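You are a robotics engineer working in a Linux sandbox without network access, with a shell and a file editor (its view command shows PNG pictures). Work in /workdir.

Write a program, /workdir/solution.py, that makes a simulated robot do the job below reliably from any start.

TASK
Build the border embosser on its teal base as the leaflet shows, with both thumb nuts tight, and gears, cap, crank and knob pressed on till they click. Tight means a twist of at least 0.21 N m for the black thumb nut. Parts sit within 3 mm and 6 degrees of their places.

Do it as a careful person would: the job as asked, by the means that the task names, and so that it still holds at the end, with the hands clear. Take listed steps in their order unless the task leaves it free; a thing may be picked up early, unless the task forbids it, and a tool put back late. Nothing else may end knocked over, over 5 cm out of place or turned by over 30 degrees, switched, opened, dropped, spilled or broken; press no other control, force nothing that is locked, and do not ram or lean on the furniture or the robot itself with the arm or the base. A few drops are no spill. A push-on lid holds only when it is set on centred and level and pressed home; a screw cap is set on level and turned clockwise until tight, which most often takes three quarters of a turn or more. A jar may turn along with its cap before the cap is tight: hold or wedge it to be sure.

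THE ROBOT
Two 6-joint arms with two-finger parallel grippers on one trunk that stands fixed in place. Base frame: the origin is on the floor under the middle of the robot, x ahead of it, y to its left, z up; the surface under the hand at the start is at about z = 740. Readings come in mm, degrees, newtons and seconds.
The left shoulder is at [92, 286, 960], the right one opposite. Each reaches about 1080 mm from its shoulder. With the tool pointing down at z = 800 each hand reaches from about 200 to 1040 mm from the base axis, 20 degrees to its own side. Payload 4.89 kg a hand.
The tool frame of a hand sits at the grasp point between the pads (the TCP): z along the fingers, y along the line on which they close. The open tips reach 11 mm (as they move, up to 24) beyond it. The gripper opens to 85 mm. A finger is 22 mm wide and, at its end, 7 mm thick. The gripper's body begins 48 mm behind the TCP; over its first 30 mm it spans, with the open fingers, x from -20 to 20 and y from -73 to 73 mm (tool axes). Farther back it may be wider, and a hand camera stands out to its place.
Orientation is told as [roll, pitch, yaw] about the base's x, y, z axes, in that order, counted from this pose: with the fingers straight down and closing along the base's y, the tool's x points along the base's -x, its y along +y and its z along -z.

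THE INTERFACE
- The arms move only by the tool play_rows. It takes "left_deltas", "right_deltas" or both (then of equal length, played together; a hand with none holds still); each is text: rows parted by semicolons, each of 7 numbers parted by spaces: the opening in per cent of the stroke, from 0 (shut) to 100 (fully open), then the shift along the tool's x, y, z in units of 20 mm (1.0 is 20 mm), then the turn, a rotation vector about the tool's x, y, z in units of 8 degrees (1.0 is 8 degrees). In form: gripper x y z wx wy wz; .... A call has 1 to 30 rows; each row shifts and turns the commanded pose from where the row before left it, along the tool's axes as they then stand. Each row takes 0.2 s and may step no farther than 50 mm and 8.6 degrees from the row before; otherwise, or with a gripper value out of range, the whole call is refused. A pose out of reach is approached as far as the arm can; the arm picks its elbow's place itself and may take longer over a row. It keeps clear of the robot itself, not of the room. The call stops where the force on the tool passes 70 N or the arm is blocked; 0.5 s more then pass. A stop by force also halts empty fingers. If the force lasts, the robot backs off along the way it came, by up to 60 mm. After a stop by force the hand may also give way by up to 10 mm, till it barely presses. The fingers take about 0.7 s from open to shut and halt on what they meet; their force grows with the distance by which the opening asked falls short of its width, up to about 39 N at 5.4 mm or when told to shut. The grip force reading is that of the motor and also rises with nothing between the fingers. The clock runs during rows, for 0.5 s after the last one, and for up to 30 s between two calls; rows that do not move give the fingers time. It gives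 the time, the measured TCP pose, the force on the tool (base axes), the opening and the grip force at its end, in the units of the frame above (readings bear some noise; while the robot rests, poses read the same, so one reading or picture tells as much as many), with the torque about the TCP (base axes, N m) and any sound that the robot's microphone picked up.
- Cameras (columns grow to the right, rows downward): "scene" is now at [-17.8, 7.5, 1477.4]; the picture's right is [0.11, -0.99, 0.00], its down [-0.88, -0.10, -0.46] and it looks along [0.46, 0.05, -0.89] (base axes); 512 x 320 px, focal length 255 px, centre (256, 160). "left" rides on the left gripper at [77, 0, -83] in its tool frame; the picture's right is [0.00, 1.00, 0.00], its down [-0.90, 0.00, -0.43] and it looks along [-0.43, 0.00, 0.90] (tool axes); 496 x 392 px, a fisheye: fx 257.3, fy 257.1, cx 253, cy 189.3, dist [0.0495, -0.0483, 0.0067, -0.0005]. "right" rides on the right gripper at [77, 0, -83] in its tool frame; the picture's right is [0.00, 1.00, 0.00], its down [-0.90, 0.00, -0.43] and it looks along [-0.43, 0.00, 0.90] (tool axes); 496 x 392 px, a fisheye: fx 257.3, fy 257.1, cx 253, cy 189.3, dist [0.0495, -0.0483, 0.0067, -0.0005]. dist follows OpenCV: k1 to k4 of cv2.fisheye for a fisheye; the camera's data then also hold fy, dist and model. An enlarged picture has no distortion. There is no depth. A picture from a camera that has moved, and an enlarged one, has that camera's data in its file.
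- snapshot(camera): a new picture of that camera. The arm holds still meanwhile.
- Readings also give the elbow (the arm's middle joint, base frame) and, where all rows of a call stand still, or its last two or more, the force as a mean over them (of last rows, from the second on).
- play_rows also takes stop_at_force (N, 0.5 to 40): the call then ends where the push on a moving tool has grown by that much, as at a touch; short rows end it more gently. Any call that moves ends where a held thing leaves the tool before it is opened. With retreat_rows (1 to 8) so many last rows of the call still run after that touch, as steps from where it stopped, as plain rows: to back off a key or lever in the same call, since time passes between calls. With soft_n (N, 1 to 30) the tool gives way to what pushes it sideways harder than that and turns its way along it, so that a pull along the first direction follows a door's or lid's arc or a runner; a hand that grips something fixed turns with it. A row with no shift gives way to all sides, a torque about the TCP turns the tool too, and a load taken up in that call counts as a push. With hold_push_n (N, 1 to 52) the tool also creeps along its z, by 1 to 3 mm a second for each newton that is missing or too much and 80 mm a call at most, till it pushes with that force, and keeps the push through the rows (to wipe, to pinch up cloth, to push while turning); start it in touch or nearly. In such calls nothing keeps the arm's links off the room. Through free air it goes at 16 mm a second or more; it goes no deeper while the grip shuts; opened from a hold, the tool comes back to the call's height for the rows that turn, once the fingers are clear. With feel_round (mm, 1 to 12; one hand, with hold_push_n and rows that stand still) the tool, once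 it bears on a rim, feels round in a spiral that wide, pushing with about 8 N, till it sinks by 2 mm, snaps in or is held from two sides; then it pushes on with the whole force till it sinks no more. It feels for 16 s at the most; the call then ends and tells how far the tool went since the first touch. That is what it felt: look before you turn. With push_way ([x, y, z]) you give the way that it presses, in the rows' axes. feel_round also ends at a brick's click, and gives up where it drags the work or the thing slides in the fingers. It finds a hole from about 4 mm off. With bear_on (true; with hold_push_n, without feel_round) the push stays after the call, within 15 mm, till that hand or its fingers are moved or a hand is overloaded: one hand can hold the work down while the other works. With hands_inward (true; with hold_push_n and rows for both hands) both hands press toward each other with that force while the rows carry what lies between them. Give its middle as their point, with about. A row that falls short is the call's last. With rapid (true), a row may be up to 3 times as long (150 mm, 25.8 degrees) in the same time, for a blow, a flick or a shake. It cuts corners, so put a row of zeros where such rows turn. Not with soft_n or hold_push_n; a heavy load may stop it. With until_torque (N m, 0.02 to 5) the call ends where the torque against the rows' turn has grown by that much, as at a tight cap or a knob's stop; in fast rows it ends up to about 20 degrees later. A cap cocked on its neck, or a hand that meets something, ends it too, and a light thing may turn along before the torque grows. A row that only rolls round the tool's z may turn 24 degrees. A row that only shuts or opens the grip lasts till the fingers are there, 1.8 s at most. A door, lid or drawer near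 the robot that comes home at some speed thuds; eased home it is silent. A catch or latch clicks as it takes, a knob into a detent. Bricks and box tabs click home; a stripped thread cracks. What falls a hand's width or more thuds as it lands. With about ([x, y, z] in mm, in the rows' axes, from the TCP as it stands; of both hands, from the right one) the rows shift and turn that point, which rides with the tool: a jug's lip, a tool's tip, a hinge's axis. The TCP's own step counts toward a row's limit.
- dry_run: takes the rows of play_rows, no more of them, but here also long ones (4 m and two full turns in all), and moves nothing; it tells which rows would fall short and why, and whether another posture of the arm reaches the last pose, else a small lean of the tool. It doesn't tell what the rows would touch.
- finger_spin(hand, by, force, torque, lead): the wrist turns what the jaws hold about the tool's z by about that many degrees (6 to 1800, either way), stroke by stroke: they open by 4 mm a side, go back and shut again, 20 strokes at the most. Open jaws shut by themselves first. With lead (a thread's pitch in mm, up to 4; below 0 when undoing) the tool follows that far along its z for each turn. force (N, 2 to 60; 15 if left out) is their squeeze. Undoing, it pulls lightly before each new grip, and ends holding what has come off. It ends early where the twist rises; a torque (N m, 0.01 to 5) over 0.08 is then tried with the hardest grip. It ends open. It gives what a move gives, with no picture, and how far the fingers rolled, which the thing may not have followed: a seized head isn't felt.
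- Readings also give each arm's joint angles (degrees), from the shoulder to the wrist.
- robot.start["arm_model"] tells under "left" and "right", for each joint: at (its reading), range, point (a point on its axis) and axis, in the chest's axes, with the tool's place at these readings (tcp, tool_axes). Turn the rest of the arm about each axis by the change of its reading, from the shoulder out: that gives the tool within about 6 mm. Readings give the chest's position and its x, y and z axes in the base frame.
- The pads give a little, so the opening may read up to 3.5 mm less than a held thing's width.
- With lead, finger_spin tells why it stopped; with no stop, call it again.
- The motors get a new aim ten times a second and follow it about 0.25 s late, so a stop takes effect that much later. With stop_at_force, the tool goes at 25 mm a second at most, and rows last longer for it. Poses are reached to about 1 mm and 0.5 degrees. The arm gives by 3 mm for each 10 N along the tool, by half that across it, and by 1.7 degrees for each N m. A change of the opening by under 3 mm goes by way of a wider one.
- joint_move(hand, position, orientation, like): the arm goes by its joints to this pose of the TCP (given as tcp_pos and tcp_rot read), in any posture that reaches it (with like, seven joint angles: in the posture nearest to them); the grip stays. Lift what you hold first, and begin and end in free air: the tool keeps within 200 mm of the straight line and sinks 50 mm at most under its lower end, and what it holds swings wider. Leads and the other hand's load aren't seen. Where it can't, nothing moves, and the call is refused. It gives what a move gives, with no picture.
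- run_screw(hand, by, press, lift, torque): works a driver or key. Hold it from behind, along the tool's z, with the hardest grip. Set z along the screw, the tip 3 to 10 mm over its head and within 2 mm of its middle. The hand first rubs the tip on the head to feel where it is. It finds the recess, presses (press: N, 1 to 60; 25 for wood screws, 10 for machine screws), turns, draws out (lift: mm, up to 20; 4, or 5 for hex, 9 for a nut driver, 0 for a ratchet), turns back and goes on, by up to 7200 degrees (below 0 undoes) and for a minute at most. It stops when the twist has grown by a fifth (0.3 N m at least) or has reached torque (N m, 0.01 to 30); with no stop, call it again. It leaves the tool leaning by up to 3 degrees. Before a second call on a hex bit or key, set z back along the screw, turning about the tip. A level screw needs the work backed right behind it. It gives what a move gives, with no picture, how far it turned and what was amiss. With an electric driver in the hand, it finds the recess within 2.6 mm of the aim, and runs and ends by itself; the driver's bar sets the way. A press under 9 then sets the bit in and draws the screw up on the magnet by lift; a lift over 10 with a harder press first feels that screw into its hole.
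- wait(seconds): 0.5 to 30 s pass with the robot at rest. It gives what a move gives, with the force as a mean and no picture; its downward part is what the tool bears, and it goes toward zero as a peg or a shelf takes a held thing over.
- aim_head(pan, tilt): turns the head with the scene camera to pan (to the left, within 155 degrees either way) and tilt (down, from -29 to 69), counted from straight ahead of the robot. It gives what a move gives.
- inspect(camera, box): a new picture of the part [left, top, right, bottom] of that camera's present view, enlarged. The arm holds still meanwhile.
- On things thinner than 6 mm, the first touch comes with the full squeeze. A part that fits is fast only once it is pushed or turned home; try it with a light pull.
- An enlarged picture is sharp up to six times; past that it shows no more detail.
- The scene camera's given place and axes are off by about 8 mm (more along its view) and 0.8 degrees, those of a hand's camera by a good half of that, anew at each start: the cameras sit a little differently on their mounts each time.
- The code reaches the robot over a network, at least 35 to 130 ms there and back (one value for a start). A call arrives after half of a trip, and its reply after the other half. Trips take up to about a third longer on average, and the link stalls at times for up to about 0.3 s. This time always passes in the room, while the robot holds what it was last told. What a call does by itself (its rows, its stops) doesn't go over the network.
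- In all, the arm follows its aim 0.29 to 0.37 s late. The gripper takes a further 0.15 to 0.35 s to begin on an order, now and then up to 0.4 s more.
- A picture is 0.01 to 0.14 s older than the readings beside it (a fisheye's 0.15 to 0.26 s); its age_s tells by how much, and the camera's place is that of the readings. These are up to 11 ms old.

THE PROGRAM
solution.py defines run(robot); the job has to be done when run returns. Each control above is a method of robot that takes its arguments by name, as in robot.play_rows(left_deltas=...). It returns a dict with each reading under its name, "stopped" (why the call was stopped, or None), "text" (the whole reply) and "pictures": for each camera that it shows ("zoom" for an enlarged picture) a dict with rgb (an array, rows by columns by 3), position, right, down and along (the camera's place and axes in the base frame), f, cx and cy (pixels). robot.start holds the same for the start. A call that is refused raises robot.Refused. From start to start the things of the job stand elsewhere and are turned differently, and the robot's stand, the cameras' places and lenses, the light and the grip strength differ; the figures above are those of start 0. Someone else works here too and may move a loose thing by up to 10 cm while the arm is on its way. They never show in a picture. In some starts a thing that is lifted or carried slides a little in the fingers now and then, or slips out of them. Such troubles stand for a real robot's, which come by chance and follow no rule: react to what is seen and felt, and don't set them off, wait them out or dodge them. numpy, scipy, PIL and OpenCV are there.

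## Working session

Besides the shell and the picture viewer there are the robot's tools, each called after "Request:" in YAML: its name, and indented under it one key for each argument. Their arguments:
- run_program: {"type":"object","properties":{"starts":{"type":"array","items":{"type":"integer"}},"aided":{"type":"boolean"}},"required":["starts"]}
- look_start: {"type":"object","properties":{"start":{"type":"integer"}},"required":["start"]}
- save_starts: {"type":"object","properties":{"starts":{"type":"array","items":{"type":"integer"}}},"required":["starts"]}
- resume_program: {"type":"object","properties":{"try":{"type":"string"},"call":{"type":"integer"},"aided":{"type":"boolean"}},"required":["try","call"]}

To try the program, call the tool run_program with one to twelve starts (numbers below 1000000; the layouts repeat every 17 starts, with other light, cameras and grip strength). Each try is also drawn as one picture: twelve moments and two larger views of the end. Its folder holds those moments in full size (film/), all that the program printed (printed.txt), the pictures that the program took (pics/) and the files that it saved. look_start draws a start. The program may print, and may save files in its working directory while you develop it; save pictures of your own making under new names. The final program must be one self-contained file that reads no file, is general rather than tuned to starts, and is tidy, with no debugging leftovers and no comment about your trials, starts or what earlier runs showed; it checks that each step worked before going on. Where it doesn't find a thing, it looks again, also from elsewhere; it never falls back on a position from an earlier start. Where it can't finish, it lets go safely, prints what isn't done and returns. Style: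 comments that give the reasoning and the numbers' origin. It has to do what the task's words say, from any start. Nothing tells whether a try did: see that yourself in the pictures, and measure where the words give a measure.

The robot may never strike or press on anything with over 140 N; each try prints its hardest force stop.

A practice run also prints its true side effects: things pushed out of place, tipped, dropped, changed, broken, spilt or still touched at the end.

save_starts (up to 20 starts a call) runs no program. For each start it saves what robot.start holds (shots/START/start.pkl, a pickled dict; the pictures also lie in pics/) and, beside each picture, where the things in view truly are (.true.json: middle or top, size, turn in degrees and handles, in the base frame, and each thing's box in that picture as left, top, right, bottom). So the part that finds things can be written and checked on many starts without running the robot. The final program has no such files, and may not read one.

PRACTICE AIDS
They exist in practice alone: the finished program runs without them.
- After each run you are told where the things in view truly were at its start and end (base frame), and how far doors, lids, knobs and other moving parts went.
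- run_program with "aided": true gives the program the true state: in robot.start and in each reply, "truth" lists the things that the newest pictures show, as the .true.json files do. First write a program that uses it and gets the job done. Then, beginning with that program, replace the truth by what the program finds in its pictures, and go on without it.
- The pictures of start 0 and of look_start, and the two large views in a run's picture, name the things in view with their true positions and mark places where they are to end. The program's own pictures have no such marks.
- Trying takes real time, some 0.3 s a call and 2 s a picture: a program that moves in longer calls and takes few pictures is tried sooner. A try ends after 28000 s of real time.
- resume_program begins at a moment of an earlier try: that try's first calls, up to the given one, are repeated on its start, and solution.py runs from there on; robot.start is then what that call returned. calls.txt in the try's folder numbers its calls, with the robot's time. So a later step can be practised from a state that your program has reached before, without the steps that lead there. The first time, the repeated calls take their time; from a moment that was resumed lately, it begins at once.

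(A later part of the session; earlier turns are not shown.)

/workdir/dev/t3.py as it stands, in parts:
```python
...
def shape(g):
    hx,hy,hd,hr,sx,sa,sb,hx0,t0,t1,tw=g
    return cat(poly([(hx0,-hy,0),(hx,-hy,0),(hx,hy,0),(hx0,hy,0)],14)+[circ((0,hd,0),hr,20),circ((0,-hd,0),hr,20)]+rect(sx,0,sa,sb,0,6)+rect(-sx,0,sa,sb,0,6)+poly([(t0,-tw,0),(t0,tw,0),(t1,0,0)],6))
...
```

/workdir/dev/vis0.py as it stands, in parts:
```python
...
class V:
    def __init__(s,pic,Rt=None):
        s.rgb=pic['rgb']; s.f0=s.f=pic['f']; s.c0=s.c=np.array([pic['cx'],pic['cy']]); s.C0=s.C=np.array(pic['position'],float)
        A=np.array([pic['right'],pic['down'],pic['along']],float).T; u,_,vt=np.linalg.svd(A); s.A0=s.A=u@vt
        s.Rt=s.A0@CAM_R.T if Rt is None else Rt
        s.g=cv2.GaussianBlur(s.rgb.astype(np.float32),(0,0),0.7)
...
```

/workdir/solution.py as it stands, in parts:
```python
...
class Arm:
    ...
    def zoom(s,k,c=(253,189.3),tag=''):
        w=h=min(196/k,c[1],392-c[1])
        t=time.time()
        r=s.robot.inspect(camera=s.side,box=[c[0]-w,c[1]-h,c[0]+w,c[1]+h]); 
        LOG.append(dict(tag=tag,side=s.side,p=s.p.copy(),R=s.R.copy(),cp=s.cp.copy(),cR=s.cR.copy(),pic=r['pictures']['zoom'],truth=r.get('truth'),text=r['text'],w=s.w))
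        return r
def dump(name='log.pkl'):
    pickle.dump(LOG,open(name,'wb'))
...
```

```bash
cd /workdir; mkdir -p src
cat > src/00_head.py <<'EOF'
"""Builds the border embosser on its teal base, in the order of its leaflet.

All lengths are mm, all angles degrees. Unless told otherwise, places are in the kit's frame:
its origin lies on the table under the middle of the base's two round holes, x points along the
base's yellow arrow, z up. Each arm finds this frame with its own camera, so that the errors
of its readings and of its camera's mount drop out.
"""
import itertools

import cv2
import numpy as np
from scipy import ndimage
from scipy.optimize import least_squares
from scipy.spatial.transform import Rotation

X, Y, Z = np.eye(3)


class Trouble(Exception):
    """A step did not work out."""


def unit(v):
    v = np.asarray(v, float)
    return v / np.maximum(np.linalg.norm(v, axis=-1, keepdims=True), 1e-9)


def turn(vector):
    """The rotation matrix of a rotation vector in degrees."""
    return cv2.Rodrigues(np.radians(np.asarray(vector, float)))[0]


def turn_vector(R):
    return np.degrees(Rotation.from_matrix(R).as_rotvec())


def angle_between(a, b):
    return np.degrees(np.arccos(np.clip(np.sum(unit(a) * unit(b), -1), -1, 1)))


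def wrap(angle, period=360):
    return (angle + period / 2) % period - period / 2


class Pose:
    """A rigid placement: p -> R p + t."""

    def __init__(self, R=None, t=(0, 0, 0)):
        self.R = np.eye(3) if R is None else np.asarray(R, float)
        self.t = np.asarray(t, float)

    def __matmul__(self, other):
        return Pose(self.R @ other.R, self.R @ other.t + self.t)

    def __call__(self, points):
        return np.asarray(points, float) @ self.R.T + self.t

    def local(self, points):
        return (np.asarray(points, float) - self.t) @ self.R

    def inverse(self):
        return Pose(self.R.T, -self.t @ self.R)

    def shifted(self, by):
        return Pose(self.R, self.t + by)

    def turned(self, vector, about):
        R = turn(vector)
        return Pose(R @ self.R, about + R @ (self.t - about))

    @property
    def axis(self):
        return self.R[:, 2]

    @property
    def tilt(self):
        return angle_between(self.axis, Z)

    @property
    def yaw(self):
        return np.degrees(np.arctan2(self.R[1, 0], self.R[0, 0]))


EOF
cat > src/10_shapes.py <<'EOF'
# ---------------------------------------------------------------------------------------------
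# Shapes. The dimensions are those of the kit, measured in close views from several sides.
# ---------------------------------------------------------------------------------------------

def line_samples(a, b, step):
    """Points and tangents along a line; the ends are left out, for corners are blurred."""
    a, b = np.asarray(a, float), np.asarray(b, float)
    n = max(2, round(np.linalg.norm(b - a) / step))
    return a + (b - a) * ((np.arange(n) + 0.5) / n)[:, None], np.tile(unit(b - a), (n, 1))


def ring_samples(x, y, z, r, step):
    n = max(10, round(2 * np.pi * r / step))
    a = np.arange(n) * 2 * np.pi / n
    return (np.stack([x + r * np.cos(a), y + r * np.sin(a), z + 0 * a], 1),
            np.stack([-np.sin(a), np.cos(a), 0 * a], 1))


def outline_samples(corners, step):
    return joined([line_samples(a, b, step) for a, b in zip(corners, corners[1:] + corners[:1])])


def rectangle(x0, x1, y0, y1, z):
    return [(x0, y0, z), (x1, y0, z), (x1, y1, z), (x0, y1, z)]


def joined(samples):
    return tuple(np.concatenate(part) for part in zip(*samples))


def cone(z0, z1, r0, r1=None, x=0.0, y=0.0, colour=None, outline=True):
    return dict(round=True, lo=(x, y, z0), hi=(x, y, z1), r0=r0, r1=r0 if r1 is None else r1,
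                colour=colour, outline=outline)


def box(x0, x1, y0, y1, z0, z1, colour=None, outline=True):
    return dict(round=False, lo=(x0, y0, z0), hi=(x1, y1, z1), r0=0, r1=0,
                colour=colour, outline=outline)


class Shape:
    """A union of boxes and of cones along z, with the edges that a camera can see on it."""

    def __init__(self, solids, rings=(), colour=None, step=1.6):
        self.solids, self.step = solids, step
        self.round = np.array([s["round"] for s in solids])
        lo, hi = (np.array([s[k] for s in solids], float) for k in ("lo", "hi"))
        self.mid, self.half = (lo + hi) / 2, (hi - lo) / 2
        self.r = np.array([(s["r0"] + s["r1"]) / 2 for s in solids])
        self.colours = [s["colour"] or colour for s in solids]
        edges, hull = [], []
        for ring in rings:
            z, r, x, y = (*ring, 0, 0)[:4]
            edges.append(ring_samples(x, y, z, r, step))
        for s in solids:
            (x0, y0, z0), (x1, y1, z1) = s["lo"], s["hi"]
            if s["round"]:
                hull += [ring_samples(x0, y0, z, r, r / 4)[0]
                         for z, r in ((z0, s["r0"]), (z1, s["r1"]))]
                continue
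            faces = [rectangle(x0, x1, y0, y1, z) for z in (z0, z1)]
            hull += faces
            if s["outline"]:
                edges += [outline_samples(face, step) for face in faces]
                edges += [line_samples(a, b, step) for a, b in zip(*faces)]
        self.fixed_edges = joined(edges) if edges else (np.zeros((0, 3)), np.zeros((0, 3)))
        self.hull = np.concatenate(hull)
        self.centre = (self.hull.min(0) + self.hull.max(0)) / 2
        self.reach = np.linalg.norm(self.hull - self.centre, axis=1).max()
        self.height = self.hull[:, 2].max()

    def distance(self, points):
        """How far each point lies outside the shape (negative inside)."""
        d = np.abs(points[:, None] - self.mid) - self.half
        radial = np.hypot(d[..., 0], d[..., 1]) - self.r
        d[..., 0] = np.where(self.round, radial, d[..., 0])
        d[..., 1] = np.where(self.round, -1e3, d[..., 1])
        outside = np.sqrt((np.maximum(d, 0) ** 2).sum(2))
        return (outside + np.minimum(d.max(2), 0)).min(1)

    def hits(self, eye, points, shrink=0.0):
        """For each solid, where the ray from eye through each point enters it, as a share of
        the way to that point; infinite where it misses."""
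        way = (points - eye)[:, None]
        way = np.where(np.abs(way) < 1e-9, 1e-9, way)
        start, half = eye - self.mid, self.half - shrink
        a, b = (-half - start) / way, (half - start) / way
        near, far = np.minimum(a, b), np.maximum(a, b)
        square = (way[..., :2] ** 2).sum(2)
        closest = -(way[..., :2] * start[:, :2]).sum(2) / square
        spread = closest ** 2 - ((start[:, :2] ** 2).sum(1) - (self.r - shrink) ** 2) / square
        root = np.sqrt(np.maximum(spread, 0))
        enter = np.maximum(np.where(self.round, closest - root, near[..., :2].max(2)), near[..., 2])
        leave = np.minimum(np.where(self.round, closest + root, far[..., :2].min(2)), far[..., 2])
        return np.where((enter < leave) & (leave > 0), enter, np.inf)

    def hides(self, eye, points, shrink=0.25):
        return self.hits(eye, points, shrink).min(1) < 1

    def edges(self, eye):
        """The creases and the outlines of round sides that are seen from eye."""
        found = [self.fixed_edges]
        for s in self.solids:
            if not (s["round"] and s["outline"]):
                continue
            (x, y, z0), z1, r0, r1 = s["lo"], s["hi"][2], s["r0"], s["r1"]
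            r_at_eye = r0 + (r1 - r0) * (eye[2] - z0) / (z1 - z0)
            cosine = r_at_eye / max(np.hypot(eye[0] - x, eye[1] - y), 1e-6)
            if abs(cosine) >= 1:
                continue
            for side in (1, -1):
                a = np.arctan2(eye[1] - y, eye[0] - x) + side * np.arccos(cosine)
                c, n = np.cos(a), np.sin(a)
                found.append(line_samples((x + r0 * c, y + r0 * n, z0),
                                          (x + r1 * c, y + r1 * n, z1), self.step))
        points, tangents = joined(found)
        seen = ~self.hides(eye, points)
        return points[seen], tangents[seen]


BOARD_TOP, BASE_TOP = 11.0, 27.0
BOARD = (-184.5, 74.5, -319.3, 319.3)
TABLE = (-239.0, 555.0, -650.0, 650.0)
BASE = (-59.4, 47.5, -89.0, 89.0)
BRIDGE_START_X = -130.0
SHAFT_Y, POST_Y, SLOT_X = 15.83, 68.0, 32.62
POST_TOP = 107.0

# The flat marks on the base's top by which the cameras are calibrated.
BASE_MARKS = joined(
    [outline_samples(rectangle(*BASE, BASE_TOP), 9),
     outline_samples([(-56.34, -11.84, BASE_TOP), (-56.34, 11.84, BASE_TOP),
                      (-42.32, 0, BASE_TOP)], 4)]
    + [ring_samples(0, side * SHAFT_Y, BASE_TOP, 6.18, 2) for side in (1, -1)]
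    + [outline_samples(rectangle(x - 6.33, x + 6.33, -15.2, 15.2, BASE_TOP), 4)
       for x in (SLOT_X, -SLOT_X)])


class Body:
    """A shape at a place."""

    def __init__(self, shape, pose=None):
        self.shape, self.pose = shape, pose or Pose()

    @property
    def centre(self):
        return self.pose(self.shape.centre)

    def hides(self, eye, points, shrink=0.25):
        return self.shape.hides(self.pose.local(eye), self.pose.local(points), shrink)


def fixtures():
    """The table, the board with its pegs and holders, the base and the leaflet."""
    on = BOARD_TOP
    bodies = [Body(Shape([box(*TABLE, -30, 0)], step=4)),
              Body(Shape([box(*BOARD, 0, on)], step=3)),
              Body(Shape([box(*BASE, on, BASE_TOP)], step=3))]
    small = [box(-152, -132, -269, -261.5, on, on + 18)]
    for side in (1, -1):
        small += [cone(BASE_TOP, POST_TOP, 4, y=side * POST_Y),
                  cone(on, on + 14, 3.5, x=35, y=side * 135),
                  cone(on, on + 8, 3.5, x=-141, y=side * 135),
                  cone(on, on + 12, 3.5, x=-141, y=side * (208 - 5 * side)),
                  cone(on, on + 10, 3.5, x=-53, y=side * 271),
                  box(19, 51, side * 203 - 16, side * 203 + 16, on, on + 15),
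                  box(24.5, 45.5, side * 271 - 19.5, side * 271 + 19.5, on, on + 8),
                  box(-155, -105, side * 43 - 4.5, side * 43 + 4.5, on, on + 8)]
    for s in small:
        rings = [(z, s["r0"], *s["lo"][:2]) for z in (s["lo"][2], s["hi"][2])] if s["round"] else []
        bodies.append(Body(Shape([s], rings)))
    # The leaflet leans back by 31 degrees; its stand fills the room behind it.
    bodies.append(Body(Shape([box(0, 160, -213, 213, 0, 308)], step=4),
                       Pose(turn(31 * Y), (121, 0, 0))))
    return bodies


FIXTURES = fixtures()


EOF
cat > src/20_view.py <<'EOF'
# ---------------------------------------------------------------------------------------------
# Pictures
# ---------------------------------------------------------------------------------------------

def given_axes(picture):
    u, _, vt = np.linalg.svd(np.array([picture[k] for k in ("right", "down", "along")], float).T)
    return u @ vt


class View:
    """A picture without distortion, with its camera's pose."""

    def __init__(self, picture, pose, f=None, blockers=()):
        self.rgb = np.ascontiguousarray(picture["rgb"])
        self.pose, self.f = pose, f or picture["f"]
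        self.centre = np.array([picture["cx"], picture["cy"]], float)
        self.size = np.array(self.rgb.shape[1::-1])
        self.blockers = list(blockers)
        # The logarithm gives edges on black parts and in shadows their due weight.
        self.tone = cv2.GaussianBlur(100 * np.log(self.rgb.astype(np.float32) + 30), (0, 0), 0.7)

    @property
    def eye(self):
        return self.pose.t

    def project(self, points):
        q = self.pose.local(points)
        return q[..., :2] / np.maximum(q[..., 2:], 1e-3) * self.f + self.centre

    def rays(self, pixels):
        flat = (np.asarray(pixels, float) - self.centre) / self.f
        return np.concatenate([flat, np.ones_like(flat[..., :1])], -1) @ self.pose.R.T

    def on_level(self, pixels, z):
        rays = self.rays(pixels)
        return self.eye + rays * (z - self.eye[2]) / np.minimum(rays[..., 2:], -1e-6)

    def inside(self, pixels, margin=2):
        return ((pixels >= margin) & (pixels <= self.size - 1 - margin)).all(-1)

    def pixel_size(self, point):
        return self.pose.local(point)[2] / self.f

    def sample(self, image, pixels):
        pixels = pixels.astype(np.float32)
        return cv2.remap(image, pixels[..., 0], pixels[..., 1], cv2.INTER_LINEAR)

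    def normals(self, points, tangents):
        along = unit(self.project(points + 0.01 * tangents) - self.project(points))
        return np.stack([along[:, 1], -along[:, 0]], 1)

    def find_edges(self, points, tangents, reach):
        """Looks across each expected edge, reach pixels to either side, for the real one.
        Gives where it is, its normal and its contrast (0 where there is none)."""
        pixels, normals = self.project(points), self.normals(points, tangents)
        steps = np.arange(-np.ceil(reach) - 1.5, np.ceil(reach) + 1.6, 0.5)
        tones = self.sample(self.tone, pixels[:, None] + normals[:, None] * steps[:, None])
        slope, steps = np.linalg.norm(tones[:, 2:] - tones[:, :-2], axis=2), steps[1:-1]
        before, here, after = slope[:, :-2], slope[:, 1:-1], slope[:, 2:]
        peaks = np.where((here >= before) & (here > after), here, 0)
        best = (np.sqrt(peaks) * np.exp(-0.5 * (steps[1:-1] / reach) ** 2)).argmax(1)
        a, b, c, contrast = (m[np.arange(len(best)), best] for m in (before, here, after, peaks))
        offset = steps[best + 1] + 0.25 * np.clip((a - c) / np.minimum(a - 2 * b + c, -1e-6), -1, 1)
        return (pixels + normals * offset[:, None], normals,
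                contrast * self.inside(pixels, reach + 3))


def find_base(view, around, span, cell, yaws):
    """Where the teal base and the bridge in front of it lie on the wooden board: the best match
    of their plan with the picture laid flat. Gives the kit's pose and the match (0 to 1)."""
    steps = np.arange(-span, span + 1, cell)
    flat = around + steps[:, None, None] * X + steps[None, :, None] * Y
    rgb = view.sample(view.rgb, view.project(flat)).astype(np.float32) + 1
    # Green against red is +0.35 on the teal, -0.15 on wood, about 0 on the table and on paper.
    teal = np.clip(np.log(rgb[..., 1] / rgb[..., 0]), -0.15, 0.3)
    steps = np.arange(-165, 166, cell)
    cells = steps[:, None, None] * X + steps[None, :, None] * Y
    best = (-1, None)
    for yaw in yaws:
        x, y, _ = np.moveaxis(cells @ turn(yaw * Z) + 45 * -X, -1, 0)
        plan = ((x > BASE[0]) & (x < BASE[1]) & (abs(y) < BASE[3])
                | (abs(x - BRIDGE_START_X) < 19) & (abs(y) < 86))
        near = (x > -165) & (x < 68) & (abs(y) < 115)
        pattern = np.where(near, plan - plan[near].mean(), 0).astype(np.float32)
        match = cv2.filter2D(teal, -1, pattern, borderType=cv2.BORDER_CONSTANT)
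        match /= 0.45 * pattern[plan].sum()
        at = np.unravel_index(match.argmax(), match.shape)
        if match[at] > best[0]:
            R = turn(yaw * Z)
            best = (match[at], Pose(R, flat[at] + R @ (45 * X) - BASE_TOP * Z))
    return best[1], best[0]


EOF
cat > src/40_arm.py <<'EOF'
# ---------------------------------------------------------------------------------------------
# The arms
# ---------------------------------------------------------------------------------------------

DOWN = np.diag([-1.0, 1.0, -1.0])  # the tool's axes at roll, pitch and yaw 0
STROKE = 85.0
CAMERA = Pose(turn(-25.56 * Y) @ turn(90 * Z), (77, 0, -83))  # as given, in the tool's frame


def tool_axes(yaw, pitch=0.0, roll=0.0):
    return Rotation.from_euler("xyz", [roll, pitch, yaw], degrees=True).as_matrix() @ DOWN


def tip_depth(width):
    """How far the tips reach beyond the TCP: they swing on 57 mm links, 11 mm when open."""
    return 24.2 - 57.15 + np.sqrt(57.15 ** 2 - (width / 2 - 6) ** 2)


def finger_bodies(tool, width):
    """The fingers, as far as they can block the hand camera's view."""
    tip, solids = tip_depth(width), []
    for side in (1, -1):
        for x, inner, outer, z0, z1 in ((11.5, -0.2, 7.5, -38, 0.3), (9, 0, 14, -38, -6),
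                                        (20, -1, 34, -75, -37)):
            y0, y1 = sorted(side * (width / 2 + y) for y in (inner, outer))
            solids.append(box(-x, x, y0, y1, tip + z0, tip + z1, outline=False))
    return [Body(Shape(solids), tool)]


def hand_balls(width, fine):
    """Balls (x, y, z, radius) in the tool's frame that cover the gripper at this opening."""
    tip, half = tip_depth(width), width / 2
    balls = [(0, 0, z, 39) for z in (-125, -150, -175)]
    balls += [(-42, 0, -94, 22), (-42, 0, -110, 22), (81, 0, -99, 23), (52, 0, -113, 10)]
    balls += [(0, y, z, 24) for y, z in ((0, -70), (20, -85), (-20, -85))]
    elbow = np.array([66 + 0.11 * width, -68 - 0.0025 * width ** 2])
    for side in (1, -1):
        knuckle = np.array([half + 16, tip - 52])
        for share in (0, 0.33, 0.66, 1):
            y, z = knuckle + share * (elbow - (10, 0) - knuckle)
            balls += [(x, side * y, z, 13) for x in (-8, 8)]
        balls += [(x, side * (half + 6), tip - 46, 8) for x in (-9, 9)]
        if not fine:
            balls += [(x, side * (half + 6), tip - z, 9) for x in (-4, 4) for z in (6, 18, 30)]
            continue
        for y in (1.5, 5.5):
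            rim = [(x, 1.5) for x in (-7, -3.5, 0, 3.5, 7)] + [(x, 2.6) for x in (-8.9, 8.9)]
            rim += [(x, z) for x in (-9.5, 9.5) for z in (5, 9, 13, 18, 23, 29, 35)]
            balls += [(x, side * (half + y), tip - z, 1.5) for x, z in rim]
        balls += [(x, side * (half + 3.5), tip - z, 3.5) for x in (-4, 4) for z in (6, 12, 19, 26, 33)]
        balls += [(x, side * (half + 10), tip - z, 3.7) for x in (-4.5, 0, 4.5)
                  for z in (10, 15, 21, 27, 34)]
    return np.array(balls, float)


def clearance(points, radii, bodies, enough=30.0):
    """For each row of balls, the least gap to any of the bodies, counted up to enough."""
    rows, flat = len(points), points.reshape(-1, 3)
    radii = np.broadcast_to(radii, points.shape[:2]).ravel()
    gaps = np.full(len(flat), enough)
    low, high = flat.min(0), flat.max(0)
    for body in bodies:
        corners = body.pose(body.shape.hull)
        lo, hi = corners.min(0) - enough, corners.max(0) + enough
        if (lo > high + radii.max()).any() or (hi < low - radii.max()).any():
            continue
        near = np.flatnonzero((np.maximum(lo - flat, flat - hi).max(1) < radii))
        if len(near):
            gap = body.shape.distance(body.pose.local(flat[near])) - radii[near]
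            gaps[near] = np.minimum(gaps[near], gap)
    return gaps.reshape(rows, -1).min(1)


def stacked(poses):
    return np.array([p.R for p in poses]), np.array([p.t for p in poses])


def placed(poses, points):
    R, t = stacked(poses)
    return np.einsum("nij,mj->nmi", R, points) + t[:, None]


def blend(a, b, step, angle, long_way=False):
    """Poses from a (left out) to b. Roll, pitch and yaw change evenly, so that the tool never
    tilts farther than at either end."""
    start, end = (Rotation.from_matrix(p.R @ DOWN).as_euler("xyz", degrees=True) for p in (a, b))
    change = wrap(end - start)
    if long_way:
        change[2] -= 360 * np.sign(change[2])
    n = max(1, int(np.ceil(max(np.linalg.norm(b.t - a.t) / step, abs(change).sum() / angle))))
    shares = np.arange(1, n + 1)[:, None] / n
    turns = Rotation.from_euler("xyz", start + shares * change, degrees=True).as_matrix() @ DOWN
    return [Pose(R, t) for R, t in zip(turns, a.t + shares * (b.t - a.t))]


class Arm:
    # Links, from the robot's arm model: upper arm, forearm, the wrist's offset to the side,
    # its second link, and from there to the TCP.
    UPPER, FORE, SIDE, WRIST, TOOL = 425.0, 392.2, 134.0, 100.0, 242.0

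    def __init__(self, robot, side):
        self.robot, self.side, self.sign = robot, side, 1 if side == "left" else -1
        self.reply = robot.start
        self.root = (np.array(robot.start["chest position"])
                     + robot.start["arm_model"][side]["point"][0])
        self.other = None
        self.opening = STROKE
        self.kit = Pose()  # the kit's frame in this arm's readings
        self.lean = np.eye(3)  # the readings' error in orientation
        self.mount = np.zeros(7)  # the camera's error: shift, turn and focal length in per cent
        self.bias = np.zeros(3)  # the TCP as it reads, less where the camera's data put it

    def reading(self, name):
        return np.array(self.reply[f"{self.side}_{name}"], float)

    @property
    def raw_pose(self):
        roll, pitch, yaw = self.reading("tcp_rot")
        return Pose(tool_axes(yaw, pitch, roll), self.reading("tcp_pos"))

    @property
    def pose(self):
        raw = self.raw_pose
        return self.kit.inverse() @ Pose(self.lean @ raw.R, raw.t)

    @property
    def width(self):
        return float(self.reading("width"))

    @property
    def force(self):
        return self.reading("contact_force") @ self.kit.R

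    def posture(self, poses):
        """For each tool pose: whether the arm takes it well within its joints' ranges, the
        wrist's roll, and balls that cover the links."""
        R, t = stacked(poses)
        root, z = self.kit.local(self.root), R[:, :, 2]
        wrist = t - self.TOOL * z - root
        far = np.maximum(np.hypot(wrist[:, 0], wrist[:, 1]), self.SIDE + 1)
        swing = np.arctan2(wrist[:, 1], wrist[:, 0]) + self.sign * np.arcsin(self.SIDE / far)
        out = np.stack([np.cos(swing), np.sin(swing), 0 * swing], 1)
        across = np.cross(Z, out)
        link = np.cross(z, across)
        bend = np.linalg.norm(link, axis=1)
        link = unit(link)
        end = wrist - self.WRIST * link
        r, h = (end * out).sum(1), end[:, 2]
        cosine = (r * r + h * h - self.UPPER ** 2 - self.FORE ** 2) / (2 * self.UPPER * self.FORE)
        fold = np.arccos(np.clip(cosine, -1, 1))
        lift = np.arctan2(r, h) - np.arctan2(self.FORE * np.sin(fold),
                                             self.UPPER + self.FORE * cosine)
        pitch = np.degrees(lift + fold + np.arctan2(link[:, 2], (link * out).sum(1)))
        roll = np.degrees(np.arctan2((R[:, :, 0] * np.cross(z, link)).sum(1),
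                                     -(R[:, :, 0] * link).sum(1)))
        # The ranges of the arm model, less a margin; near bend 0 the wrist would whirl round.
        fine = ((np.degrees(fold) > 15) & (np.degrees(fold) < 157) & (np.degrees(lift) > -85)
                & (pitch > -55) & (pitch < 260) & (abs(roll) < 168) & (bend > 0.4) & (r > 60))
        elbow = self.UPPER * (np.sin(lift)[:, None] * out + np.cos(lift)[:, None] * Z)
        inward = -self.sign * across
        first = end - (self.SIDE - 7) * inward
        balls = [(0 * out, 70), (70 * inward, 65), (elbow + 20 * inward, 60)]
        balls += [(s * elbow + 138 * inward, 60 + 6 * abs(2 * s - 1)) for s in np.linspace(0, 1, 7)]
        balls += [(elbow + 7 * inward + s * (first - elbow - 7 * inward), 48)
                  for s in np.linspace(0, 1, 8)]
        balls += [(first + 60 * inward, 46), (end, 46), (end - 20 * link, 44),
                  (wrist - 50 * link, 44), (wrist, 46), (wrist - 20 * z, 44), (wrist + 40 * z, 41)]
        return (fine, roll, np.stack([b[0] for b in balls], 1) + root,
                np.array([b[1] for b in balls], float))

    def balls(self, poses, width, fine=False):
        """Whether each pose is in reach, the wrist's roll, and balls for the links and hand."""
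        ok, roll, links, radii = self.posture(poses)
        hand = hand_balls(width, fine)
        return (ok, roll, np.concatenate([links, placed(poses, hand[:, :3])], 1),
                np.concatenate([radii, hand[:, 3]]))

    def reachable(self, poses):
        """Whether each pose is in reach and clear of the other arm and of the head's pillar."""
        ok, roll, points, radii = self.balls(poses, 60)
        _, _, others, other_radii = self.other.balls([self.other.pose], 60)
        pillar = self.kit.local([(-70, 0, z) for z in range(700, 1551, 60)])
        others = np.concatenate([others[0], pillar])
        other_radii = np.concatenate([other_radii, np.full(len(pillar), 75)])
        squares = ((points ** 2).sum(2)[..., None] - 2 * points @ others.T + (others ** 2).sum(1))
        gaps = np.sqrt(np.maximum(squares, 0)) - radii[:, None] - other_radii
        # The hand must also keep off its own arm's shoulder and upper arm (the first ten balls).
        own = (np.linalg.norm(points[:, 20:, None] - points[:, None, :10], axis=3)
               - radii[20:, None] - radii[:10])
        return ok & (gaps.min((1, 2)) > 15) & (own.min((1, 2)) > 5), roll

    def call(self, control, **arguments):
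        reply = getattr(self.robot, control)(**arguments)
        self.reply = self.other.reply = reply
        return reply

    def play(self, path, opening=None, rest=0, **options):
        """Plays the poses as rows, then rest rows that stand still. Gives why it stopped."""
        if opening is not None:
            self.opening = opening
        grip = 100 * np.clip(self.opening / STROKE, 0, 1)
        rows, at = [], self.pose
        for pose in path:
            step = at.inverse() @ pose
            rows.append([grip, *step.t / 20, *turn_vector(step.R) / 8])
            at = pose
        rows += [[grip, 0, 0, 0, 0, 0, 0]] * rest
        for first in range(0, len(rows), 30):
            text = "; ".join(" ".join(f"{v:.5f}" for v in row) for row in rows[first:first + 30])
            stopped = self.call("play_rows", **{f"{self.side}_deltas": text}, **options)["stopped"]
            if stopped:
                return stopped
        return None

    def line(self, goal, opening=None, rest=0, step=45, **options):
        return self.play(blend(self.pose, goal, step, 8.4), opening, rest, **options)

    def set_fingers(self, opening):
        self.play([], opening, rest=1)
        self.play([], rest=1)

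    def settle(self, goal, within=0.35):
        """A long move ends a millimetre or two off; short ones take that away."""
        for _ in range(4):
            off = self.pose.inverse() @ goal
            if np.linalg.norm(off.t) < within and np.linalg.norm(turn_vector(off.R)) < 0.25:
                return
            self.line(goal, rest=1)

    def camera_pose(self, picture, raw, kit, lean, mount):
        """Where the hand camera truly was, in the kit's frame."""
        tool = lean @ raw.R
        axes = tool @ turn(mount[3:6]) @ raw.R.T @ given_axes(picture)
        place = picture["position"] - raw.R @ CAMERA.t + self.bias + tool @ (CAMERA.t + mount[:3])
        return kit.inverse() @ Pose(axes, place)

    def aimed(self, target, R, distance, off_axis=(0, 0)):
        """The tool's pose from which the camera sees target at these angles right and down."""
        way = CAMERA.R @ unit([*np.tan(np.radians(off_axis)), 1])
        return Pose(R, target - R @ (CAMERA.t + self.mount[:3] + distance * way))

    def look(self, target, size):
        """An enlarged picture, about size mm wide at the target."""
        lens = self.robot.start["pictures"][self.side]
        x, y, z = (self.pose @ CAMERA.shifted(self.mount[:3])).local(target)
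        off = np.arctan2(np.hypot(x, y), z)
        middle = (lens["cx"], lens["cy"]) + lens["f"] * off * unit([x, y])
        limit = np.array(lens["rgb"].shape[1::-1])
        half = np.clip(lens["f"] * np.arctan(size / 2 / np.linalg.norm([x, y, z])), 30, 150)
        middle = np.clip(middle, 40, limit - 40)
        lo, hi = np.maximum(middle - half, 0), np.minimum(middle + half, limit)
        picture = self.robot.inspect(camera=self.side, box=[*map(float, lo), *map(float, hi)])
        picture, raw = picture["pictures"]["zoom"], self.raw_pose
        view = View(picture, self.camera_pose(picture, raw, self.kit, self.lean, self.mount),
                    picture["f"] * (1 + self.mount[6] / 100), finger_bodies(self.pose, self.width))
        view.picture, view.raw, view.side = picture, raw, self.side
        return view


EOF
cat > src/50_moves.py <<'EOF'
# ---------------------------------------------------------------------------------------------
# Getting about
# ---------------------------------------------------------------------------------------------

def shape_balls(shape):
    """Points on a shape's outside, close enough that no peg passes between them."""
    return np.concatenate([shape.hull, shape.fixed_edges[0][::3]]
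                          + [shape.edges(shape.centre + 300 * way)[0][::3] for way in (X, Y)])


def gaps_along(arm, poses, width, bodies, load=None, fine=False, enough=30.0):
    """The least gap at each pose between the bodies and the arm with its load."""
    _, _, points, radii = arm.balls(poses, width, fine)
    if load:
        skin = load.pose(shape_balls(load.shape))
        points = np.concatenate([points, placed(poses, skin)], 1)
        radii = np.concatenate([radii, np.zeros(len(skin))])
    return clearance(points, radii, bodies, enough)


def find_path(arm, start, goal, width, bodies, load=None):
    """A clear way: straight if it can be, else over the top, else by way of the open room above
    the arm's half of the board. Near its ends it may be as tight as they are."""
    ends = gaps_along(arm, [start, goal], width, bodies, load)

    def raised(pose, z):
        return pose.shifted(max(z - pose.t[2], 0) * Z)

    def upright(pose, z):
        yaw = Rotation.from_matrix(pose.R @ DOWN).as_euler("xyz", degrees=True)[2]
        return Pose(tool_axes(yaw), raised(pose, z).t)

    routes = [[]] + [[raised(start, z), raised(goal, z)] for z in (160, 210, 270, 350)]
    for x, y, z in ((-70, 90, 270), (-60, 250, 300), (-150, 0, 300), (30, 330, 380)):
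        hub = Pose(DOWN, (x, arm.sign * y, z))
        routes += [[hub], [raised(start, z), hub, raised(goal, z)],
                   [raised(start, z - 80), upright(start, z), hub, upright(goal, z),
                    raised(goal, z - 80)]]
    for route, long_way in itertools.product(routes, (False, True)):
        stops = [start, *route, goal]
        legs = [(a, b) for a, b in zip(stops, stops[1:])
                if np.linalg.norm(a.t - b.t) + np.linalg.norm(a.R - b.R) > 1e-3]
        if not legs:
            return []
        most = np.argmax([np.linalg.norm(a.R - b.R) for a, b in legs])
        path, dense = ([p for k, leg in enumerate(legs)
                        for p in blend(*leg, step, 8.4, long_way and k == most)] for step in (45, 15))
        ok, roll = arm.reachable([start] + dense)
        ok[:np.argmax(ok)] = ok.any()
        if not ok.all() or abs(np.diff(roll)).max() > 60:
            continue
        places = stacked(dense)[1]
        needed = np.minimum.reduce([np.full(len(dense), 18.0)] + [
            gap - 1 + 0.05 * np.linalg.norm(places - end.t, axis=1)
            for gap, end in zip(ends, (start, goal))])
        if (gaps_along(arm, dense, width, bodies, load) >= needed).all():
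            return path
    return None


def travel(arm, goal, bodies, load=None, opening=None, rest=3):
    """Goes there by a clear way. Three rows of rest let the arm stand still for a picture."""
    width = max(arm.width, opening or 0)
    path = find_path(arm, arm.pose, goal, width, bodies, load)
    if path is None:
        raise Trouble(f"the {arm.side} hand has no clear way")
    stopped = arm.play(path, opening, rest)
    if stopped or np.linalg.norm(arm.pose.t - goal.t) > 10:
        raise Trouble(f"the {arm.side} hand did not get there: {stopped}")


def park(arm, bodies):
    """High above its own side, where it is in the way of neither the other arm nor the head."""
    goal = arm.kit.inverse() @ Pose(DOWN, arm.root + (390, arm.sign * 20, 200))
    if np.linalg.norm(arm.pose.t - goal.t) > 20:
        travel(arm, goal, bodies, rest=0)


def head_view(robot, picture, frame=None):
    pose = Pose(given_axes(picture), picture["position"])
    return View(picture, frame.inverse() @ pose if frame else pose)


def locate_kit(robot, arms):
    """Finds the kit roughly with the head camera; looks round if it is not in sight."""
    picture = robot.start["pictures"]["scene"]
    for pan, tilt in ((0, 55), (25, 50), (-25, 50), (0, 40), (None, None)):
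        # The table's top is at about z = 740, and the arms reach from 200 to 1040 mm ahead.
        kit, match = find_base(head_view(robot, picture), np.array([600, 0, 740 + BASE_TOP]),
                               560, 5, range(-180, 180, 4))
        if match > 0.45:
            for arm in arms:
                arm.kit = kit
            return
        if pan is None:
            raise Trouble("the teal base is not in sight")
        arms[0].call("aim_head", pan=pan, tilt=tilt)
        picture = robot.snapshot(camera="scene")["pictures"]["scene"]


# Before the parts are found, keep above the tallest one, a roller that stands on the board.
UNKNOWN_PARTS = Body(Shape([box(*TABLE, 0, 124)], step=100))


def calibrate(arm):
    """Finds the kit's frame and the errors of the arm's camera from views of the base's top.
    The views differ in turn, tilt, distance and place in the picture, for each of these tells
    one pair of errors apart."""
    bodies = FIXTURES + [UNKNOWN_PARTS]
    points, tangents = BASE_MARKS
    middle = np.array([-6, 0, BASE_TOP])
    shots = []

    def solve(free):
        # The spread of each unknown: the kit's place and yaw, the readings' lean, the mount.
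        spread = np.array([20, 20, 10, 3, 0.2, 0.2, 0.2, 8, 8, 10, 0.7, 0.7, 0.7, 1.0])

        def errors(x):
            kit = Pose(turn(x[3] * Z), x[:3])
            rows = [(x - prior) / spread]
            for view, (found, normals, contrast) in shots:
                view.pose = arm.camera_pose(view.picture, view.raw, kit, turn(x[4:7]), x[7:])
                view.f = view.picture["f"] * (1 + x[13] / 100)
                miss = ((view.project(points) - found) * normals).sum(1)[contrast > 4]
                # The points of one view share its pose's noise, so each counts for little.
                rows.append(0.4 * miss)
            return np.concatenate(rows)

        fit = least_squares(errors, free, loss="soft_l1", f_scale=0.4, x_scale=spread)
        arm.kit = Pose(turn(fit.x[3] * Z), fit.x[:3])
        arm.lean, arm.mount = turn(fit.x[4:7]), fit.x[7:]
        return fit.x, np.median(abs(fit.fun[len(free):])) / 0.4

    unknowns = prior = np.r_[arm.kit.t, arm.kit.yaw, np.zeros(10)]
    inward = -arm.sign
    for yaw, pitch, distance, off_axis in (
            (0, 15, 380, (0, -10)), (0, 0, 400, (30 * inward, -10)), (0, -25, 285, (0, -8)),
            (0, 0, 400, (-30 * inward, -10)), (85 * inward, 0, 245, (0, -10)),
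            (150 * inward, 10, 300, (0, -8)), (-80 * inward, 0, 300, (0, -15))):
        goal = arm.aimed(middle, tool_axes(yaw, pitch), distance, off_axis)
        if find_path(arm, arm.pose, goal, STROKE, bodies) is None:
            continue
        travel(arm, goal, bodies, opening=STROKE)
        view = arm.look(middle, 215 if shots else 330)
        if not shots:
            shift, match = find_base(view, middle, 200, 2, range(-6, 7, 2))
            if match < 0.4:
                continue
            view.pose = shift.inverse() @ view.pose
        seen = ~view.blockers[0].hides(view.eye, points)
        for reach in (10, 7, 5, 3, 2):
            edges = view.find_edges(points, tangents, reach)
            edges[2][~seen] = 0
            step = pose_step([view], [(points, *edges)], middle, reach, np.r_[[20] * 3, [5] * 3])
            view.pose = step.inverse() @ view.pose
        miss = abs(((view.project(points) - edges[0]) * edges[1]).sum(1))
        if ((miss < 0.7) & (edges[2] > 4)).mean() < 0.6:
            continue
        shots.append((view, edges))
        arm.bias = np.mean([v.raw.t + v.raw.R @ CAMERA.t - v.picture["position"]
                            for v, _ in shots], 0)
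        unknowns, miss = solve(unknowns)
    if len(shots) < 4 or miss > 0.6:
        raise Trouble(f"the {arm.side} camera could not be calibrated on the base")
    note("calibrated", arm.side, len(shots), miss, unknowns)
    return [view for view, _ in shots]


def survey_views(arm, bodies):
    """Pictures of the arm's half of the table, each patch from above and from its neighbour."""
    views = []
    for x, y, beside in ((-135, 110, 330), (75, 110, 330), (75, 330, 110), (-135, 330, 110)):
        patch = np.array([x, arm.sign * y, 15])
        eye = np.array([min(x, 40), arm.sign * y, 430])
        for pitch in (10, 20, 0):
            R = tool_axes(0, pitch)
            goal = Pose(R, eye - R @ CAMERA.t)
            if find_path(arm, arm.pose, goal, STROKE, bodies) is not None:
                travel(arm, goal, bodies, opening=STROKE)
                views += [arm.look(patch, 265), arm.look(np.array([x, arm.sign * beside, 15]), 265)]
                break
    return views


EOF
cat > src/30_fit.py <<'EOF'
def pose_step(views, matches, about, reach, spread, pull=np.zeros(6)):
    """The small motion that brings model edges onto the edges found. spread is how far each of
    its shifts and turns is trusted to stay near pull."""
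    rows, misses = [], []
    for view, (points, found, normals, contrast) in zip(views, matches):
        use = contrast > 4
        points, found, normals = points[use], found[use], normals[use]
        q = view.pose.local(points)
        slope = np.column_stack([normals, -(normals * q[:, :2]).sum(1) / q[:, 2]])
        slope = (slope * view.f / q[:, 2:]) @ view.pose.R.T
        rows.append(np.hstack([slope, np.radians(np.cross(points - about, slope))]))
        misses.append(((found - view.project(points)) * normals).sum(1))
    rows, misses = np.concatenate(rows), np.concatenate(misses)
    stiffness = np.diag(1 / np.asarray(spread, float) ** 2) if np.ndim(spread) == 1 else spread
    step, scale = np.zeros(6), max(0.4, reach / 4)
    for k in range(4):
        # Neighbouring points err alike, hence the small weight; far-off ones count less still.
        weights = 0.25 / scale ** 2 / (1 + ((misses - rows @ step) / (scale * (2 if k else 4))) ** 2) ** 2
        step = np.linalg.solve(rows.T * weights @ rows + stiffness,
                               rows.T @ (weights * misses) + stiffness @ pull)
    return Pose().turned(step[3:], about).shifted(step[:3])


EOF
cat > dev/hook.py <<'EOF'
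import pickle, time
np.set_printoptions(suppress=True, precision=2, linewidth=220)
T0 = time.time()
def note(*a):
    print('%5.0f' % (time.time() - T0), *[np.round(x, 2) if isinstance(x, (float, np.floating)) else x for x in a], flush=True)
def pack(v):
    return dict(rgb=cv2.imencode('.png', v.rgb)[1], pic={k: x for k, x in v.picture.items() if k != 'rgb'}, R=v.pose.R, t=v.pose.t, f=v.f, side=v.side,
                raw=(v.raw.R, v.raw.t), tool=(v.blockers[0].pose.R, v.blockers[0].pose.t), width=getattr(v, 'width', 85.0))
def unpack(d):
    pic = dict(d['pic'], rgb=cv2.imdecode(d['rgb'], 1))
    v = View(pic, Pose(d['R'], d['t']), d['f'], finger_bodies(Pose(*d['tool']), d['width'])); v.picture = pic; v.side = d['side']; v.raw = Pose(*d['raw'])
    return v
EOF
cat > dev/collect.py <<'EOF'
def run(robot):
    arms = [Arm(robot, 'left'), Arm(robot, 'right')]
    arms[0].other, arms[1].other = arms[1], arms[0]
    out = dict(truth=robot.start.get('truth'), calib={}, survey=[], close=[])
    try:
        locate_kit(robot, arms); note(arms[0].kit.t, arms[0].kit.yaw)
        bodies = FIXTURES + [UNKNOWN_PARTS]
        for arm in arms:
            park(arm.other, bodies)
            out['calib'][arm.side] = [pack(v) for v in calibrate(arm)]
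            out[arm.side] = (arm.kit.R, arm.kit.t, arm.lean, arm.mount, arm.bias)
            out['survey'] += [pack(v) for v in survey_views(arm, bodies)]
            n = 0
            for t in robot.start['truth']:
                c = arm.kit.local(t['centre'])
                if c[1] * arm.sign < 0 or (t['tilt'] < 5 and (n >= 2 or np.random.rand() < 0.6)): continue
                n += t['tilt'] < 5
                vs = []
                for yaw, pitch in ((-60 * arm.sign, 0), (30 * arm.sign, 10), (0, 20), (-100 * arm.sign, 15)):
                    goal = arm.aimed(c, tool_axes(yaw, pitch), 265, (0, -3))
                    if len(vs) < 2 and find_path(arm, arm.pose, goal, 85, bodies) is not None:
                        travel(arm, goal, bodies); vs.append(pack(arm.look(c, 130)))
                out['close'].append((t, vs))
    finally:
        pickle.dump(out, open('data.pkl', 'wb'))
        print(' ' * 2500)
EOF
cat > build.sh <<'EOF'
#!/bin/bash
# build.sh [extra dev file...]: concatenates the sources
cd /workdir; cat src/*.py dev/hook.py > dev/lib.py; cat dev/lib.py "$@" > solution.py
EOF
chmod +x build.sh; ./build.sh dev/collect.py; cd dev; python3 -c "
from lib import *
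import time
class Rb: pass
for s in range(17):
    r=Rb(); r.start=pickle.load(open(f'../shots/{s}/start.pkl','rb')); t=time.time()
    kit,m=find_base(head_view(r,r.start['pictures']['scene']),np.array([600,0,767.]),560,5,range(-180,180,4)); print(s,kit.t,round(kit.yaw),round(m,2),round(time.time()-t,2),end=' | ')
print(CAMERA.R)
"
```

```text
0 [390.  90. 740.] 0 0.74 0.22 | 1 [520. -30. 740.] 0 0.73 0.21 | 2 [515. -25. 740.] 0 0.75 0.2 | 3 [465.  80. 740.] 0 0.66 0.22 | 4 [695. -15. 740.] 0 0.74 0.21 | 5 [410. -25. 740.] 0 0.72 0.23 | 6 [470. -70. 740.] 0 0.76 0.22 | 7 [475.  35. 740.] 0 0.71 0.22 | 8 [525.  90. 740.] 0 0.76 0.21 | 9 [520. -15. 740.] 0 0.77 0.21 | 10 [770.  35. 740.] 0 0.75 0.22 | 11 [420. -65. 740.] 0 0.79 0.22 | 12 [415.  80. 740.] 0 0.76 0.21 | 13 [425. -15. 740.] 0 0.72 0.21 | 14 [500. -35. 740.] 0 0.77 0.22 | 15 [430.  85. 740.] 0 0.75 0.2 | 16 [470.   0. 740.] 0 0.69 0.21 | [[ 0.   -0.9  -0.43]
 [ 1.    0.    0.  ]
 [ 0.   -0.43  0.9 ]]
```

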